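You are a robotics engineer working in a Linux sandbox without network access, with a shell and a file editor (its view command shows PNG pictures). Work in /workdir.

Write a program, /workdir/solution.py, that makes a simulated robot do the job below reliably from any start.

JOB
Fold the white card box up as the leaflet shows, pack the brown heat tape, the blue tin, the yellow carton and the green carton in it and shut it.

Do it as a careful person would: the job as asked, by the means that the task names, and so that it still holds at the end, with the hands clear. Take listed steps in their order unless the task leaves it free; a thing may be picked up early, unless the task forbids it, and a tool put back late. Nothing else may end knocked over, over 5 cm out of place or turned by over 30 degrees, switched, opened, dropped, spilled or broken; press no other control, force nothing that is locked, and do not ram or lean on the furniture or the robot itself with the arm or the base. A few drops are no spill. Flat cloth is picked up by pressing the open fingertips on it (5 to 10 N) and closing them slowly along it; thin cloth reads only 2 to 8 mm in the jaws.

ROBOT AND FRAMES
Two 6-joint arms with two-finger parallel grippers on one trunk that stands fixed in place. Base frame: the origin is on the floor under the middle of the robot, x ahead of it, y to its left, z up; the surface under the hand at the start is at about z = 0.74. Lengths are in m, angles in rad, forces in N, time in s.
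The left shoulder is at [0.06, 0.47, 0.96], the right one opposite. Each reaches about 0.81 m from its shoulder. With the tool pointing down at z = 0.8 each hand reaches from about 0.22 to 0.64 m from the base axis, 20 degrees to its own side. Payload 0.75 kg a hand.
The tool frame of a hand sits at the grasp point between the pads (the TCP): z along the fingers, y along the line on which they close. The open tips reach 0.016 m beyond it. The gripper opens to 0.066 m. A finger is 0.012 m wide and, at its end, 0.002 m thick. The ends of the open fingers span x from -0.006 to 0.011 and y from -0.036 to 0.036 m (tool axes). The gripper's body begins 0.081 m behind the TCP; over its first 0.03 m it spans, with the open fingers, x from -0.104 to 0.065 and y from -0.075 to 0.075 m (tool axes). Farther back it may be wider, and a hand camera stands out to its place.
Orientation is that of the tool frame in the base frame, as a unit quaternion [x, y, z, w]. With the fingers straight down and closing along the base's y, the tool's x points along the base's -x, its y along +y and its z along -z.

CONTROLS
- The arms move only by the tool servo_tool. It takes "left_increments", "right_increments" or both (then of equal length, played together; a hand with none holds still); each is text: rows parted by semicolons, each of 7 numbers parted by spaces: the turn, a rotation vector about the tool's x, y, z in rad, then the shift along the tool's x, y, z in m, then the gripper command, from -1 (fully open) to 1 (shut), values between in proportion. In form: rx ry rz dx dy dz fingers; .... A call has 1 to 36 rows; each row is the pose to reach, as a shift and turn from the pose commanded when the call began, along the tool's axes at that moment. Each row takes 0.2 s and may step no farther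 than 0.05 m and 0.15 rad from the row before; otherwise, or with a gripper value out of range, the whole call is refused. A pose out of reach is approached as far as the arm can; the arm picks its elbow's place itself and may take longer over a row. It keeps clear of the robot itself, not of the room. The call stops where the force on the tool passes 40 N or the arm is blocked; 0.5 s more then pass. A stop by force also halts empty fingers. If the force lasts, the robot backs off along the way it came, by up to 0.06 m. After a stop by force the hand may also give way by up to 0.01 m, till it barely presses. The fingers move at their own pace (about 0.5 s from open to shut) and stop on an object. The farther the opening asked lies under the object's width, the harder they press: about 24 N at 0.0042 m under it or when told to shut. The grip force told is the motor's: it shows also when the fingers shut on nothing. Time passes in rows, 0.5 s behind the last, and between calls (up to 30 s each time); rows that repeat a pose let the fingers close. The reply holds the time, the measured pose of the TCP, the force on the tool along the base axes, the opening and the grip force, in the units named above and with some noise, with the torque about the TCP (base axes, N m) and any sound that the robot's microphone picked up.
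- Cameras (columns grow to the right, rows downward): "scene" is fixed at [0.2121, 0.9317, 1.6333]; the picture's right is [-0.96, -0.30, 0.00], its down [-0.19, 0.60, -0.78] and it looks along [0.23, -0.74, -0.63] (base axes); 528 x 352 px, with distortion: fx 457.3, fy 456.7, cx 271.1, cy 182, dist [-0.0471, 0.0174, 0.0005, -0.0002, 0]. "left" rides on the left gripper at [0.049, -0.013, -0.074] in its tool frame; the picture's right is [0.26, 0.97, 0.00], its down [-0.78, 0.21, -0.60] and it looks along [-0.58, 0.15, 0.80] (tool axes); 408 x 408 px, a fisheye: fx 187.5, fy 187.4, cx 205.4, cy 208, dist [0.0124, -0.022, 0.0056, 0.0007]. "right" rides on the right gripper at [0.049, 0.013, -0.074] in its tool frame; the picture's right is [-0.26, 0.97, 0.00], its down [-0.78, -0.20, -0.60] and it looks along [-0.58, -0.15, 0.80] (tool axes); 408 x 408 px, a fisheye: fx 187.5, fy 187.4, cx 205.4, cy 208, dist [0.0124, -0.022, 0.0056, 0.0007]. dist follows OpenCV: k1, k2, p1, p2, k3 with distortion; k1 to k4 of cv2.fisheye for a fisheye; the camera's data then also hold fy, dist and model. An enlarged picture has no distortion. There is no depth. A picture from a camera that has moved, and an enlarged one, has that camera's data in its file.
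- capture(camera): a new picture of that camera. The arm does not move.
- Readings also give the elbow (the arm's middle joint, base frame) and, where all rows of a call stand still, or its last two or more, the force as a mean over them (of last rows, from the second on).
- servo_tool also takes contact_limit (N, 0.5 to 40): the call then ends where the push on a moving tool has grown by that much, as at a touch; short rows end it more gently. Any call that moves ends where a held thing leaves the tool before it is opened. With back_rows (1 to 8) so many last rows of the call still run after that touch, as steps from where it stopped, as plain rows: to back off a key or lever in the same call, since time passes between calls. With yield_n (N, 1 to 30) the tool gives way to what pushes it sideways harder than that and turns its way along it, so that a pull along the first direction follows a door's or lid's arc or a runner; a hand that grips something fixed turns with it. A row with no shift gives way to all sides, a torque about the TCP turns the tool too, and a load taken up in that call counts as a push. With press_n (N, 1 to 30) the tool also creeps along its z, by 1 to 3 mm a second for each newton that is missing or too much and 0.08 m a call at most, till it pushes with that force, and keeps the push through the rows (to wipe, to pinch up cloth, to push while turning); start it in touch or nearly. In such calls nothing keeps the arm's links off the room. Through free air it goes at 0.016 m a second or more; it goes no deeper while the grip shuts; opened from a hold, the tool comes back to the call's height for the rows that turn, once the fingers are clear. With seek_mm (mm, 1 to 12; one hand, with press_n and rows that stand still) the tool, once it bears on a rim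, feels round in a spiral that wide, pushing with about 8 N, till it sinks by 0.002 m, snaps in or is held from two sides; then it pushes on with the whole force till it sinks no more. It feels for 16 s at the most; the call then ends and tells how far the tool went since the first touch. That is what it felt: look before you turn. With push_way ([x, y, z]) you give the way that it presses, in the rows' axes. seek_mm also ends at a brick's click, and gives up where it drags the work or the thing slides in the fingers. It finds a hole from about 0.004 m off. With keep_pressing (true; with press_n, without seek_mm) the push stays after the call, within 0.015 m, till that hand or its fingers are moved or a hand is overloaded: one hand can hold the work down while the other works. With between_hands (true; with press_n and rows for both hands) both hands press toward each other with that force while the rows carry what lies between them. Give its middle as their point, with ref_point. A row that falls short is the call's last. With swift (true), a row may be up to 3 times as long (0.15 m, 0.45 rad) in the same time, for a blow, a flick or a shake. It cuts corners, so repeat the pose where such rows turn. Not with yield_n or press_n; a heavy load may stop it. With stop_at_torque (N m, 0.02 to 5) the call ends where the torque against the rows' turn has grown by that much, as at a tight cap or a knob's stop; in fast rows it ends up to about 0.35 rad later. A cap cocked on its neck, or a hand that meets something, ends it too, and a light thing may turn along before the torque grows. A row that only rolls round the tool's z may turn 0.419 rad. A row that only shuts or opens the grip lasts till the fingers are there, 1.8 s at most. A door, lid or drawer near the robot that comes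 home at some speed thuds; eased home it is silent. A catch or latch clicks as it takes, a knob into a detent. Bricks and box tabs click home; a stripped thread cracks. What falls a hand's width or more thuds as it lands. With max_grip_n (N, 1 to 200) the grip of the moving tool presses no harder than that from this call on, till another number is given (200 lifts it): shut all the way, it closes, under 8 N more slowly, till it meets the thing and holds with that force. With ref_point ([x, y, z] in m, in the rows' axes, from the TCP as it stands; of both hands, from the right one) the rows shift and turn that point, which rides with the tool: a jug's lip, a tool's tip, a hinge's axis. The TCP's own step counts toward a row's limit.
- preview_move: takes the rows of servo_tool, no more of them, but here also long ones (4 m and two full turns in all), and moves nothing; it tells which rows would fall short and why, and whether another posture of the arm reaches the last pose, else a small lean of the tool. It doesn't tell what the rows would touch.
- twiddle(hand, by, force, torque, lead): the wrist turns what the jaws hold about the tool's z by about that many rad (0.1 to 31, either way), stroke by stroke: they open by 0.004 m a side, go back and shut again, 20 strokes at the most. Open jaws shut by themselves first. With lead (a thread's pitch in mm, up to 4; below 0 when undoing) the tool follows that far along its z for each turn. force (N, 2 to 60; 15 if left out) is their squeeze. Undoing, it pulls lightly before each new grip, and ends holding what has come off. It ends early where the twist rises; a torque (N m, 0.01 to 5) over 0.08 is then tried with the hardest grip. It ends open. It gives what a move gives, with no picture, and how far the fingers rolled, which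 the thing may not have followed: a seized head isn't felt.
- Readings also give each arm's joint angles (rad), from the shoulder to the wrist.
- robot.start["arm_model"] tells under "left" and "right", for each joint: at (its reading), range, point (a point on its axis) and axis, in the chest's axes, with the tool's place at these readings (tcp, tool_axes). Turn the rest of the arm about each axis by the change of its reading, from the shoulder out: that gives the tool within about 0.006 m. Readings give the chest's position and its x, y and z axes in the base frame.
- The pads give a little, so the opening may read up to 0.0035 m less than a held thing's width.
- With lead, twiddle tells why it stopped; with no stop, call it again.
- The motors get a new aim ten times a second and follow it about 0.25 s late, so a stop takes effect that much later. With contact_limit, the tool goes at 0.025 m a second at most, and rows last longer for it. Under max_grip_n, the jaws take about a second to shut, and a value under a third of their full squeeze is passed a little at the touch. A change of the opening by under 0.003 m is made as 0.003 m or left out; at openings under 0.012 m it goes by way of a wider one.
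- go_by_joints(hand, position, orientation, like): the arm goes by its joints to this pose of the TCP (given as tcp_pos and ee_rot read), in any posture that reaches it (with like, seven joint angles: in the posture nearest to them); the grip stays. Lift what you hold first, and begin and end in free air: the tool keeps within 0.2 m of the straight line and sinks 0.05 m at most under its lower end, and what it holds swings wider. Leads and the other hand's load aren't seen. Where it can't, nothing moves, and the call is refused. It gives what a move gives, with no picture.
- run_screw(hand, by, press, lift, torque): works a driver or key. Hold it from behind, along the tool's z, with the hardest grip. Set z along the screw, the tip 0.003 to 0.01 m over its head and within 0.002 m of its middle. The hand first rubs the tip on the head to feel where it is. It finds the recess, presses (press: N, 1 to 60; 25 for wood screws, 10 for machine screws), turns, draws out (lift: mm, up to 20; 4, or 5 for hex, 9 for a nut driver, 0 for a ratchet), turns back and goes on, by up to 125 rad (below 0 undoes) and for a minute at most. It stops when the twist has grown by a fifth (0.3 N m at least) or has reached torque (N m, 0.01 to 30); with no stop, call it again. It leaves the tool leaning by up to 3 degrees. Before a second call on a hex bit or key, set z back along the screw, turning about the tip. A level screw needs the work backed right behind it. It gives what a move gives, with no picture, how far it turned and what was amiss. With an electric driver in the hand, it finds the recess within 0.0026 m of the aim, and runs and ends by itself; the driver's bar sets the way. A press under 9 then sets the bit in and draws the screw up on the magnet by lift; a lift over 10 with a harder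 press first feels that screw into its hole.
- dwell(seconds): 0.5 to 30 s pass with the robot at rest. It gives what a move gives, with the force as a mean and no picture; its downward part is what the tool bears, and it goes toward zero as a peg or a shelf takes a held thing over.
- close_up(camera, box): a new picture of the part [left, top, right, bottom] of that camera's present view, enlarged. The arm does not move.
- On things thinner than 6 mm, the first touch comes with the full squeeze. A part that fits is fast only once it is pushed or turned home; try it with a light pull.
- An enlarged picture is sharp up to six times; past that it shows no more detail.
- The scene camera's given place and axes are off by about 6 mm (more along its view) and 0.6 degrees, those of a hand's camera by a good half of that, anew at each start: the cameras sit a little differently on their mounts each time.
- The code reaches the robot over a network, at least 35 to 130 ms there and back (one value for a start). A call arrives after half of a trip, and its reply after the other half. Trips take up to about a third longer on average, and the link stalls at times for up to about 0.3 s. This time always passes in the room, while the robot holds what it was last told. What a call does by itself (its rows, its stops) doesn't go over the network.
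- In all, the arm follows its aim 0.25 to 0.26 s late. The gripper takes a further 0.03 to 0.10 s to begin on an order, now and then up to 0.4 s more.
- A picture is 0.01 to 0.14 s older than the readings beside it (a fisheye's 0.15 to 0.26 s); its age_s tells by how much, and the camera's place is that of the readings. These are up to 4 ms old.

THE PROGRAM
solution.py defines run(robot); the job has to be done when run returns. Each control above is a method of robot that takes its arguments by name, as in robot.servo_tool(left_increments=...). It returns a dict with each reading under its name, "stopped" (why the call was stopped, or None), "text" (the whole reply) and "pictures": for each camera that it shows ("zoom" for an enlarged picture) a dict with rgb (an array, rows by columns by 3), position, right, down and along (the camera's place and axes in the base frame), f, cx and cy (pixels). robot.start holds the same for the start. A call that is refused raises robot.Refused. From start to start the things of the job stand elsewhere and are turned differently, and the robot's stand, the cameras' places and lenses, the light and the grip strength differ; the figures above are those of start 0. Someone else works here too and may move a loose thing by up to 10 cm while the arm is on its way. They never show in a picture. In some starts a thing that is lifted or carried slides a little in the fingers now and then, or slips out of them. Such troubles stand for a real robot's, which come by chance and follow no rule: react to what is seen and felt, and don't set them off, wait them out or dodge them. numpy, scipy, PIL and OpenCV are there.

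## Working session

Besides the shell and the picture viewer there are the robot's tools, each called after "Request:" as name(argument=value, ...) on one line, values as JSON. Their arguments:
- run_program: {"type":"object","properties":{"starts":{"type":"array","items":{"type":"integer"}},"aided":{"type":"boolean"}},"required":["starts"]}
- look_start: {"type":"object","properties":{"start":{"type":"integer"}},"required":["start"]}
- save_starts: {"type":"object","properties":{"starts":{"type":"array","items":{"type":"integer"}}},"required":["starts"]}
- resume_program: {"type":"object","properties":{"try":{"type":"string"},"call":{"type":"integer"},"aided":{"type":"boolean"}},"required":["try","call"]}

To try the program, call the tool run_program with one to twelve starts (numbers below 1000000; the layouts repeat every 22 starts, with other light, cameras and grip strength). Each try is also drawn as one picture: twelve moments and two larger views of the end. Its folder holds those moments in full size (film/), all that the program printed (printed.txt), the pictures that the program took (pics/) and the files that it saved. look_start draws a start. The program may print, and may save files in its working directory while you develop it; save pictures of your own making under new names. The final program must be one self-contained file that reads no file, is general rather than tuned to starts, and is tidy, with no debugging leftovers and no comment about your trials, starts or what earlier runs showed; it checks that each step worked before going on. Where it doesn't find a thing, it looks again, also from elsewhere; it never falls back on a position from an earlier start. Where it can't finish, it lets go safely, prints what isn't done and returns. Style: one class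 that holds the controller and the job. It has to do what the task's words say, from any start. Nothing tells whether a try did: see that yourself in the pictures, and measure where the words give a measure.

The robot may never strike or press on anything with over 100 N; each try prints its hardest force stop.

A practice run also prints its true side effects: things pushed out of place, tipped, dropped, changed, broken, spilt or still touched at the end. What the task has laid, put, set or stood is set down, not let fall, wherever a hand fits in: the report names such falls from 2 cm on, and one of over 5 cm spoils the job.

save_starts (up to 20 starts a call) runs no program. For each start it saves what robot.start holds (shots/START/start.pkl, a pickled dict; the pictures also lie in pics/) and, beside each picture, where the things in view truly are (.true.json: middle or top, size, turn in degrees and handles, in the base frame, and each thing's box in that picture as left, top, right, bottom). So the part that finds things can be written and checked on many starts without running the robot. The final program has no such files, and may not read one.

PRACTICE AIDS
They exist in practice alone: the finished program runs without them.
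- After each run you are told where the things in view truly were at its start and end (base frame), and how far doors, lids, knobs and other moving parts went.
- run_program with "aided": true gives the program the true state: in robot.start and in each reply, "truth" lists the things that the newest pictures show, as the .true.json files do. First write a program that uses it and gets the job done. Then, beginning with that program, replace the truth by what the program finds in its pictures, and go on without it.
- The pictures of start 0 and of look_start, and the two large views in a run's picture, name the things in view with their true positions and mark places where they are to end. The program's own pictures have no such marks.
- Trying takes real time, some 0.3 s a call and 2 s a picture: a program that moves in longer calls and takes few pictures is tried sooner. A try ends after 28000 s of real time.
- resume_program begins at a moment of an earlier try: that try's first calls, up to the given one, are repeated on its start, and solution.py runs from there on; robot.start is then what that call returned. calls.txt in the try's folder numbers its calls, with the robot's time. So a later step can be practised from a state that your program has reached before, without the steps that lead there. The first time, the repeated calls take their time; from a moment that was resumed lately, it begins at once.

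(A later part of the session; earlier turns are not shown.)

```bash
cd /workdir && ls && wc -l src/*.py && cat mk.sh
```

```text
__pycache__
dev
exp
mk.sh
pics
runs
shots
solution.py
src
start0
tmp
  422 src/a_base.py
  446 src/b_ctrl.py
  785 src/c_job.py
  144 src/dev.py
 1797 total
#!/bin/bash
# mk.sh exp.py [run_folder_prefix call]: builds a development solution.py
cd /workdir
cat src/[a-c]_*.py src/dev.py > solution.py
if [ -n "$2" ]; then python3 -c "
import sys,zlib,base64,pickle,glob
d=pickle.loads(zlib.decompress(open(glob.glob('runs/$2*/snaps.z')[0],'rb').read()))[0][int('$3')]
print('import zlib,base64\nCK=zlib.decompress(base64.b64decode(%r))'%base64.b64encode(zlib.compress(d)))" >> solution.py; fi
cat $1 >> solution.py
python3 -m py_compile solution.py
```

```bash
cd /workdir && cat src/a_base.py
```

```text
import re
import time
from types import SimpleNamespace

import cv2
import numpy as np
from scipy.spatial.transform import Rotation

MM, DEG = 1e-3, np.pi / 180
X, Y, Z = np.eye(3)
HANDS = ('left', 'right')
OTHER = {'left': 'right', 'right': 'left'}
SIDE = {'left': 1, 'right': -1}
TABLE_Z = 0.74


# ---------------------------------------------------------------- poses

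def unit(v):
    v = np.asarray(v, float)
    return v / np.linalg.norm(v, axis=-1, keepdims=True)


def turn(vector):
    return cv2.Rodrigues(np.asarray(vector, float))[0]


def rotvec(T):
    return Rotation.from_matrix(T[:3, :3]).as_rotvec()


def pose(R=None, p=(0, 0, 0)):
    T = np.eye(4)
    if R is not None:
        T[:3, :3] = R
    T[:3, 3] = p
    return T


def shift(v):
    return pose(None, v)


def inv(T):
    return pose(T[:3, :3].T, -T[:3, :3].T @ T[:3, 3])


def apply(T, points):
    return np.asarray(points, float) @ T[:3, :3].T + T[:3, 3]


def about(point, axis, angle):
    R = turn(np.asarray(axis, float) * angle)
    return pose(R, point - R @ point)


def gap(A, B):
    """Shift and turn that lead from pose A to pose B."""
    return np.r_[B[:3, 3] - A[:3, 3], rotvec(B @ inv(A))]


def blend(A, B, t):
    g = t * gap(A, B)
    return pose(turn(g[3:]) @ A[:3, :3], A[:3, 3] + g[:3])


def axes(z, x):
    """Tool axes with the fingers along z and the camera's side of the hand towards x."""
    z = unit(z)
    x = unit(x - z * np.dot(x, z))
    return np.c_[x, np.cross(z, x), z]


def wrap(angle):
    return (angle + np.pi) % (2 * np.pi) - np.pi


# ---------------------------------------------------------------- arms

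JOINTS = [0, 1, 3, 4, 5, 6]
STIFFNESS = np.array([48, 200, 205, 20, 37, 14.0])
JAW_MAX, WRIST_REACH = 66 * MM, 0.598
TIP = np.array([3.6, 0, 16]) * MM


def make_arm(model, chest):
    at, limits, point, axis = (np.array(model[key], float)[JOINTS] for key in ('at', 'range', 'point', 'axis'))
    tool = pose(Rotation.from_matrix(np.array(model['tool_axes']).T).as_matrix(), model['tcp'])
    return SimpleNamespace(at=at, limits=limits, point=apply(chest, point), tool=chest @ tool,
                           axis=np.array([unit(chest[:3, :3] @ a) for a in axis]))


def forward(arm, q):
    """Tool pose, Jacobian and the joints' places at these joint angles."""
    T, directions, points = np.eye(4), [], []
    for point, axis, angle in zip(arm.point, arm.axis, q - arm.at):
        directions.append(T[:3, :3] @ axis)
        points.append(T[:3, :3] @ point + T[:3, 3])
        T = T @ about(point, axis, angle)
    T, directions, points = T @ arm.tool, np.array(directions), np.array(points)
    return T, np.vstack([np.cross(directions, T[:3, 3] - points).T, directions.T]), points


def in_reach(arm, tool):
    """Whether the wrist gets there with the elbow short of straight and the shoulder short of its stop."""
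    wrist = apply(tool, -0.2 * Z) - arm.point[1]
    span = np.linalg.norm(wrist)
    return span < WRIST_REACH - 5 * MM and np.arcsin(wrist[2] / span) + np.arccos((span + 0.0036 / span) / 0.612) > 13.5 * DEG


def servo_lag(arm, q, sense):
    """How far each joint's aim has to lead it, against sag and against friction in the given sense."""
    T, _, points = forward(arm, q)
    out = np.array([np.cos(q[0]) * X + np.sin(q[0]) * np.cross(arm.axis[0], X)])[0]
    levers = (np.array([points[2], points[3], points[4], T[:3, 3]]) - points[1]) @ out
    load = levers @ (6.4, 4.4, 5.9, 3.2)
    sag = np.array([0, 0.73 - 0.16 * load, 0.08, 0, 0, 0])
    return (sag + sense * np.array([0.26, 0.26 + 0.06 * load, 0.38, 0.12, 0.12, 0.25])) * DEG


def finger_corners(side, opening):
    """Corners of one finger in the tool's axes."""
    rings = ((16, -1.3, 8.5, 0, 2), (-36, -19.3, 19.4, 4.9, 24), (-50, -30, 30, 6, 27), (-81, -22, 22, 6, 27))
    return np.array([(x * MM, side * (opening / 2 + y * MM), z * MM)
                     for z, *edge in rings for x in edge[:2] for y in edge[2:]])


def finger_points(opening, sides=(1, -1)):
    """Points along the edges of the fingers' wedges, in the tool's axes."""
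    rings = np.array([finger_corners(side, opening).reshape(4, 4, 3) for side in sides])
    t = np.linspace(0, 1, 27)[:, None, None, None]
    return (rings[:, 0] + t * (rings[:, 1] - rings[:, 0])).reshape(-1, 3)


def make_hand_body():
    """Points that fill the gripper's rail, its two camera housings and its palm, in the tool's axes."""
    blocks = (((-30, 30), (-75, 75), (-110, -81)), ((-106, -55), (-22, 22), (-135, -84)),
              ((30, 65), (-25, 25), (-100, -66)), ((-40, 40), (-40, 40), (-200, -110)), ((-30, 30), (-55, 55), (-81, -45)))
    grids = [np.meshgrid(*[np.linspace(a, b, (b - a) // 16 + 2) for a, b in block]) for block in blocks]
    return np.concatenate([np.reshape(grid, (3, -1)).T for grid in grids]) * MM


HAND_BODY = make_hand_body()


def finger_rims(opening):
    """Points on the fingertips' outline as the hand's camera sees it, with the direction of each."""
    points, directions = [], []
    for s in (1, -1):
        near, far = (np.array([x * MM, s * opening / 2, 16 * MM]) for x in (8.5, -1.3))
        for start, way, first, last, sense in ((near + s * 2 * MM * Y, (0.21, s * 0.42, -1), 2, 26, s),
                                               (far, (-0.346, s * 0.095, -1), 2, 40, -s), (near, -X, 1.5, 8.3, -s)):
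            points += [start + np.array(way) * t * MM for t in np.linspace(first, last, 14)]
            directions += [sense * unit(way)] * 14
    return np.array(points), np.array(directions)


# ---------------------------------------------------------------- cameras

def make_view(picture):
    rgb = np.asarray(picture['rgb'])
    frame = Rotation.from_matrix(np.c_[picture['right'], picture['down'], picture['along']]).as_matrix()
    return SimpleNamespace(rgb=rgb, size=np.array(rgb.shape[1::-1]), told=pose(frame, picture['position']),
                           f=np.array([picture['f'], picture.get('fy', picture['f'])]),
                           centre=np.array([picture['cx'], picture['cy']]),
                           dist=np.asarray(picture.get('dist', np.zeros(5)), float),
                           fisheye=picture.get('model') == 'fisheye')


def project(view, camera, points):
    P = apply(inv(camera), points)
    k, xy = view.dist, P[..., :2]
    if view.fisheye:
        r = np.maximum(np.linalg.norm(xy, axis=-1, keepdims=True), 1e-9)
        a = np.arctan2(r, P[..., 2:])
        b = np.minimum(a, 1.4) ** 2
        xy = xy / r * a * (1 + b * (k[0] + b * (k[1] + b * (k[2] + b * k[3]))))
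    else:
        xy = xy / np.maximum(P[..., 2:], 1e-3)
        r2 = np.minimum((xy ** 2).sum(-1, keepdims=True), 1.5)
        xy = xy * (1 + r2 * (k[0] + r2 * (k[1] + r2 * k[4]))) + 2 * xy * (xy @ k[[3, 2]])[..., None] + r2 * k[[3, 2]]
    return xy * view.f + view.centre


def project_with_slope(view, camera, points):
    pixels = project(view, camera, points)
    return pixels, np.stack([(project(view, camera, points + 1e-5 * e) - pixels) / 1e-5 for e in (X, Y, Z)], 2)


def shows(view, pixels, margin=3):
    inside = ((pixels > margin) & (pixels < view.size - 1 - margin)).all(-1)
    if view.fisheye:
        inside &= np.linalg.norm(pixels - view.centre, axis=-1) < 0.5 * view.size[0] + 10 - margin
    return inside


def sample(image, pixels):
    grid = pixels.reshape(len(pixels), -1, 2).astype(np.float32)
    values = cv2.remap(image, grid, None, cv2.INTER_LINEAR, borderMode=cv2.BORDER_REPLICATE)
    return values.reshape(pixels.shape[:-1] + image.shape[2:])


def plan_view(view, camera, centre, half, cell):
    """A level grid about a point, its pixels in the picture, and which of them are free to see."""
    steps = np.arange(-half, half + 1) * cell
    grid = centre + np.stack([*np.meshgrid(steps, steps), np.zeros((len(steps),) * 2)], -1)
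    pixels = project(view, camera, grid)
    return grid, pixels, shows(view, pixels) & (sample(view.mask, pixels) == 0)


def cast(points, eye, height):
    """Where the rays from the eye through these points meet a level plane."""
    return (eye + (points - eye) * (height - eye[2]) / np.minimum(points[:, 2:] - eye[2], -1e-3))[:, :2]


def best_match(image, kernel):
    """The greatest correlation with a kernel of odd size, and the cell that it is centred on."""
    padded = cv2.copyMakeBorder(image.astype(np.float32), *[len(kernel) // 2] * 4, cv2.BORDER_CONSTANT)
    score = cv2.matchTemplate(padded, kernel.astype(np.float32), cv2.TM_CCORR)
    return score.max(), np.unravel_index(score.argmax(), score.shape)


def find_falls(image, pixels, normals, reach, least, either=False):
    """Along each normal: the offset in pixels of the likeliest fall in the image, and its depth (0 for none)."""
    most = np.ceil(np.max(reach)) + 2
    offsets = np.arange(-most, most + 0.1, 0.5)
    along = normals[:, ::-1] * (1, -1)
    profile = sum(sample(image, (pixels + k * along)[:, None] + normals[:, None] * offsets[:, None]) for k in (-1, 0, 1)) / 3
    fall, offsets = profile[:, :-4] - profile[:, 4:], offsets[3:-3]
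    fall = np.where(np.reshape(either, (-1, 1)), np.abs(fall), fall)
    left, mid, right = fall[:, :-2], fall[:, 1:-1], fall[:, 2:]
    reach = np.reshape(reach, (-1, 1))
    peak = (mid >= left) & (mid > right) & (mid > least) & (np.abs(offsets) <= reach)
    rows, best = np.arange(len(pixels)), (peak * np.minimum(mid, 4 * least) * np.exp(-(offsets / reach) ** 2)).argmax(1)
    a, b, c = left[rows, best], mid[rows, best], right[rows, best]
    return offsets[best] + 0.25 * np.clip((c - a) / np.maximum(2 * b - a - c, 1e-6), -1, 1), b * peak[rows, best]


# ---------------------------------------------------------------- the box

CARD = 2.8 * MM
SIDE_U, EAR_V = 81.6 * MM, 68.4 * MM
FRONT = ('front', 'top', 'inner')
FRONT_HOLD = dict(u=0, v=-0.05, lean=40, opening=25 * MM, force=15)
FINGER_SPOTS = np.array([(138, 30, 0), (138, 55, 0), (126, -190, 0), (126, -213, 0), (0, 172, 0)]) * MM


def blank_panels():
    """name: (parent, point on its crease, way out from the crease, outline), in mm on the flat blank.

    u runs across the blank, v from the lid to the front wall; a name that ends in + lies at positive u."""
    def both(half):
        return half + [(-u, v) for u, v in reversed(half)]

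    panels = {
        'base': (None, (0, 0), (0, 1), both([(81.6, -71.6), (81.6, 71.6)])),
        'front': ('base', (0, 71.6), (0, 1), both([(82.3, 71.6), (82.3, 109.7)])),
        'top': ('front', (0, 109.7), (0, 1), both([(78.2, 109.7), (78.2, 116.4)])),
        'inner': ('top', (0, 116.4), (0, 1), both([(78.2, 116.4), (75.2, 151.5)])),
        'back': ('base', (0, -71.6), (0, -1), both([(81.3, -109.7), (81.3, -71.6)])),
        'lid': ('back', (0, -109.7), (0, -1), both([(77.3, -242.6), (77.3, -109.7)])),
        'flap': ('lid', (0, -242.6), (0, -1), both([(60.3, -271.9), (71.8, -242.6)])),
    }
    half = {
        'side': ('base', (81.6, 0), (1, 0), [(81.6, -68.4), (118.6, -68.4), (118.6, 68.4), (81.6, 68.4)]),
        'front ear': ('side', (100, 68.4), (0, 1),
                      [(84.1, 68.4), (116.8, 68.4), (116.8, 96.6), (106.8, 116.4), (84.1, 116.4)]),
        'back ear': ('side', (100, -68.4), (0, -1),
                     [(84.1, -113.2), (106.8, -113.2), (116.8, -93.2), (116.8, -68.4), (84.1, -68.4)]),
        'wing': ('lid', (77.3, -176), (1, 0), [(77.3, -235), (106.6, -223.9), (106.6, -148), (101, -136.9),
                                               (94.7, -127.7), (88.4, -120.6), (83, -116.9), (77.3, -115.8)]),
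    }
    for name, (parent, point, way, outline) in half.items():
        for s, mark in ((1, '+'), (-1, '-')):
            panels[name + mark] = (parent + mark if parent == 'side' else parent, (s * point[0], point[1]),
                                   (s * way[0], way[1]), [(s * u, v) for u, v in outline[::s]])
    return panels


def make_panels():
    """The box as rigid panels on creases; its frame sits in the middle of the base's thickness."""
    drawn = blank_panels()
    names = list(drawn)
    P = SimpleNamespace(names=names, index={name: i for i, name in enumerate(names)})
    P.parent = [P.index.get(p[0]) for p in drawn.values()]
    P.pivot = np.array([[*p[1], 0] for p in drawn.values()]) * MM
    P.way = np.array([[*p[2], 0] for p in drawn.values()], float)
    P.axis = np.cross(P.way, Z)
    P.outline = [np.array(p[3]) * MM for p in drawn.values()]
    P.outward = [np.array([unit((b - a)[::-1] * (1, -1)) for a, b in zip(o, np.roll(o, -1, 0))]) for o in P.outline]
    P.moved_by = np.zeros((len(names),) * 2)
    for i in range(1, len(names)):
        P.moved_by[i] = P.moved_by[P.parent[i]]
        P.moved_by[i, i] = 1
    return P


PANELS = make_panels()


def covers(i, points, grow=0.0):
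    outward = PANELS.outward[i]
    return (points[:, :2] @ outward.T - (PANELS.outline[i] * outward).sum(1) < grow).all(1)


def make_rims():
    """Points along the panels' rims on the flat blank; those on a crease name the panel that turns about it."""
    lines = [(i, a, b) for i, o in enumerate(PANELS.outline) for a, b in zip(o, np.roll(o, -1, 0))]
    for u in (26.4, -62.6):
        slot = np.array([(u, 62.6), (u, 67.2), (u + 36.2, 67.2), (u + 36.2, 62.6)]) * MM
        lines += [(0, a, b) for a, b in zip(slot, np.roll(slot, -1, 0))]
        lines.append((PANELS.index['inner'], np.array([u + 33, 154.5]) * MM, np.array([u + 3, 154.5]) * MM))
    rims = []
    for i, a, b in lines:
        along, n = unit(b - a), max(1, int(np.linalg.norm(b - a) / (4 * MM)))
        for p in a + (b - a) * ((np.arange(n) + 0.5) / n)[:, None]:
            beyond = (p + 0.5 * MM * along[::-1] * (1, -1))[None]
            across = [j for j in range(len(PANELS.names)) if j != i and covers(j, beyond)[0]]
            crease = 0 if not across else i if PANELS.parent[i] == across[0] else across[0]
            if not (0.15 < p[1] < 0.153 and 0.025 < abs(p[0]) < 0.064):
                rims.append([i, crease, *p, 0, *along, 0])
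    rims = np.array(rims)
    return SimpleNamespace(panel=rims[:, 0].astype(int), crease=rims[:, 1].astype(int), at=rims[:, 2:5], along=rims[:, 5:])


RIMS = make_rims()


def panel_frames(box, folds):
    """For each panel, the map from the flat blank to where it is now."""
    frames = [box]
    for i in range(1, len(PANELS.names)):
        frames.append(frames[PANELS.parent[i]] @ about(PANELS.pivot[i], PANELS.axis[i], folds[i]))
    return np.array(frames)


def hidden_by_box(frames, eye, points, own=None, grow=0.5 * MM):
    hidden = np.zeros(len(points), bool)
    for i, frame in enumerate(frames):
        back = inv(frame)
        e, p = apply(back, eye), apply(back, points)
        for w in (-0.45 * CARD, 0.45 * CARD):
            t = (w - e[2]) / (p[:, 2] - e[2] + 1e-12)
            hidden |= (t > 0) & (t < 0.998) & covers(i, e + t[:, None] * (p - e), grow) & (own != i)
    return hidden


def seen_rims(frames, eye, only=None):
    """The box's visible outlines: cut rims of the faces that look at the eye, and creases that turn away from it.

    Gives their places, directions along and outward, panels, and whether card lies against card there."""
    pivots = np.einsum('nij,nj->ni', frames[:, :3, :3], PANELS.pivot) + frames[:, :3, 3]
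    heights = ((eye - pivots) * frames[:, :3, 2]).sum(1)
    turns_away = heights * heights[[0] + PANELS.parent[1:]] < 0
    pick = (RIMS.crease == 0) | (RIMS.crease == RIMS.panel) & turns_away[RIMS.panel]
    if only is not None:
        pick &= only[RIMS.panel]
    panel, cut = RIMS.panel[pick], RIMS.crease[pick] == 0
    R = frames[panel, :3, :3]
    points = np.einsum('nij,nj->ni', R, RIMS.at[pick]) + frames[panel, :3, 3]
    along = np.einsum('nij,nj->ni', R, RIMS.along[pick])
    rays, beyond = unit(points - eye), np.cross(along, R[:, :, 2])
    outward = unit(np.cross(along, rays))
    outward *= np.sign((outward * beyond).sum(1))[:, None]
    points = points + np.where(cut[:, None], np.sign(heights[panel])[:, None] * R[:, :, 2], outward) * CARD / 2
    seen = ~hidden_by_box(frames, eye, points + ~cut[:, None] * outward * 1.5 * MM, panel)
    seen &= np.abs((rays * R[:, :, 2]).sum(1)) > 0.04
    flutes = cut & ((rays * beyond).sum(1) < -0.25)
    faint = ~flutes & hidden_by_box(frames, eye, points + 2 * MM * outward + rays, panel)
    return points[seen], along[seen], outward[seen], panel[seen], faint[seen]


def distance_to_box(frames, points):
    """How near the nearest of these points comes to the card."""
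    least = np.inf
    for frame, outline, outward in zip(frames, PANELS.outline, PANELS.outward):
        p = apply(inv(frame), points)
        beside = np.maximum((p[:, :2] @ outward.T - (outline * outward).sum(1)).max(1), 0)
        least = min(least, np.hypot(beside, np.maximum(np.abs(p[:, 2]) - CARD / 2, 0)).min())
    return least


# ---------------------------------------------------------------- the things to pack

ITEM_HEIGHT, CARRY, ITEM_GRIP = 16 * MM, 47 * MM, 18


def make_items():
    """Each with its outline (x along its length), its place in the box, and a test of its colour.

    The tests take log(red / green) and log(green / blue) against the white card and are positive on the thing."""
    def yellowish(r, g):
        return g - 0.62 - 3 * np.maximum(r - 0.2, 0)

    circle = np.array([(np.cos(a), np.sin(a)) for a in np.arange(20) * np.pi / 10])
    square = np.array([(1, 1), (-1, 1), (-1, -1), (1, -1)])
    listed = (('brown heat tape', circle, (47, 47), 30, (-30, 28), lambda r, g: np.min([2 * (r - 0.6 * g - 0.07), g, 0.5 - r], 0)),
              ('blue tin', circle, (45, 45), 0, (31, 29), lambda r, g: np.minimum(-r - 0.14, 0.02 - g)),
              ('yellow carton', square, (56, 34), 0, (-31, -30), lambda r, g: yellowish(r, g) / 3),
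              ('green carton', square, (62, 38), 0, (31, -30), lambda r, g: np.minimum(-r - 0.08, g - 0.04)))
    return [SimpleNamespace(name=name, round=shape is circle, outline=shape * size * MM / 2, width=size[1] * MM,
                            hole=hole * MM, span=(hole + 6 if hole else 16) * MM,
                            slot=np.array(slot) * MM, colour=colour, pose=None)
            for name, shape, size, hole, slot, colour in listed]


def item_corners(item, place, height=0.0):
    return apply(place, np.c_[item.outline, np.full(len(item.outline), height)])


def item_rim(item, place):
    corners = item_corners(item, place)
    return np.concatenate([t * corners + (1 - t) * np.roll(corners, 1, 0) for t in np.arange(0, 1, 1 if item.round else 0.2)])


def distance_to_item(item, points, place=None):
    p = apply(inv(item.pose if place is None else place), points)
    if item.round:
        beside = np.linalg.norm(p[:, :2], axis=1) - item.width / 2
    else:
        beside = (np.abs(p[:, :2]) - item.outline[0]).max(1)
    return np.maximum(beside, p[:, 2] - ITEM_HEIGHT).min()
```

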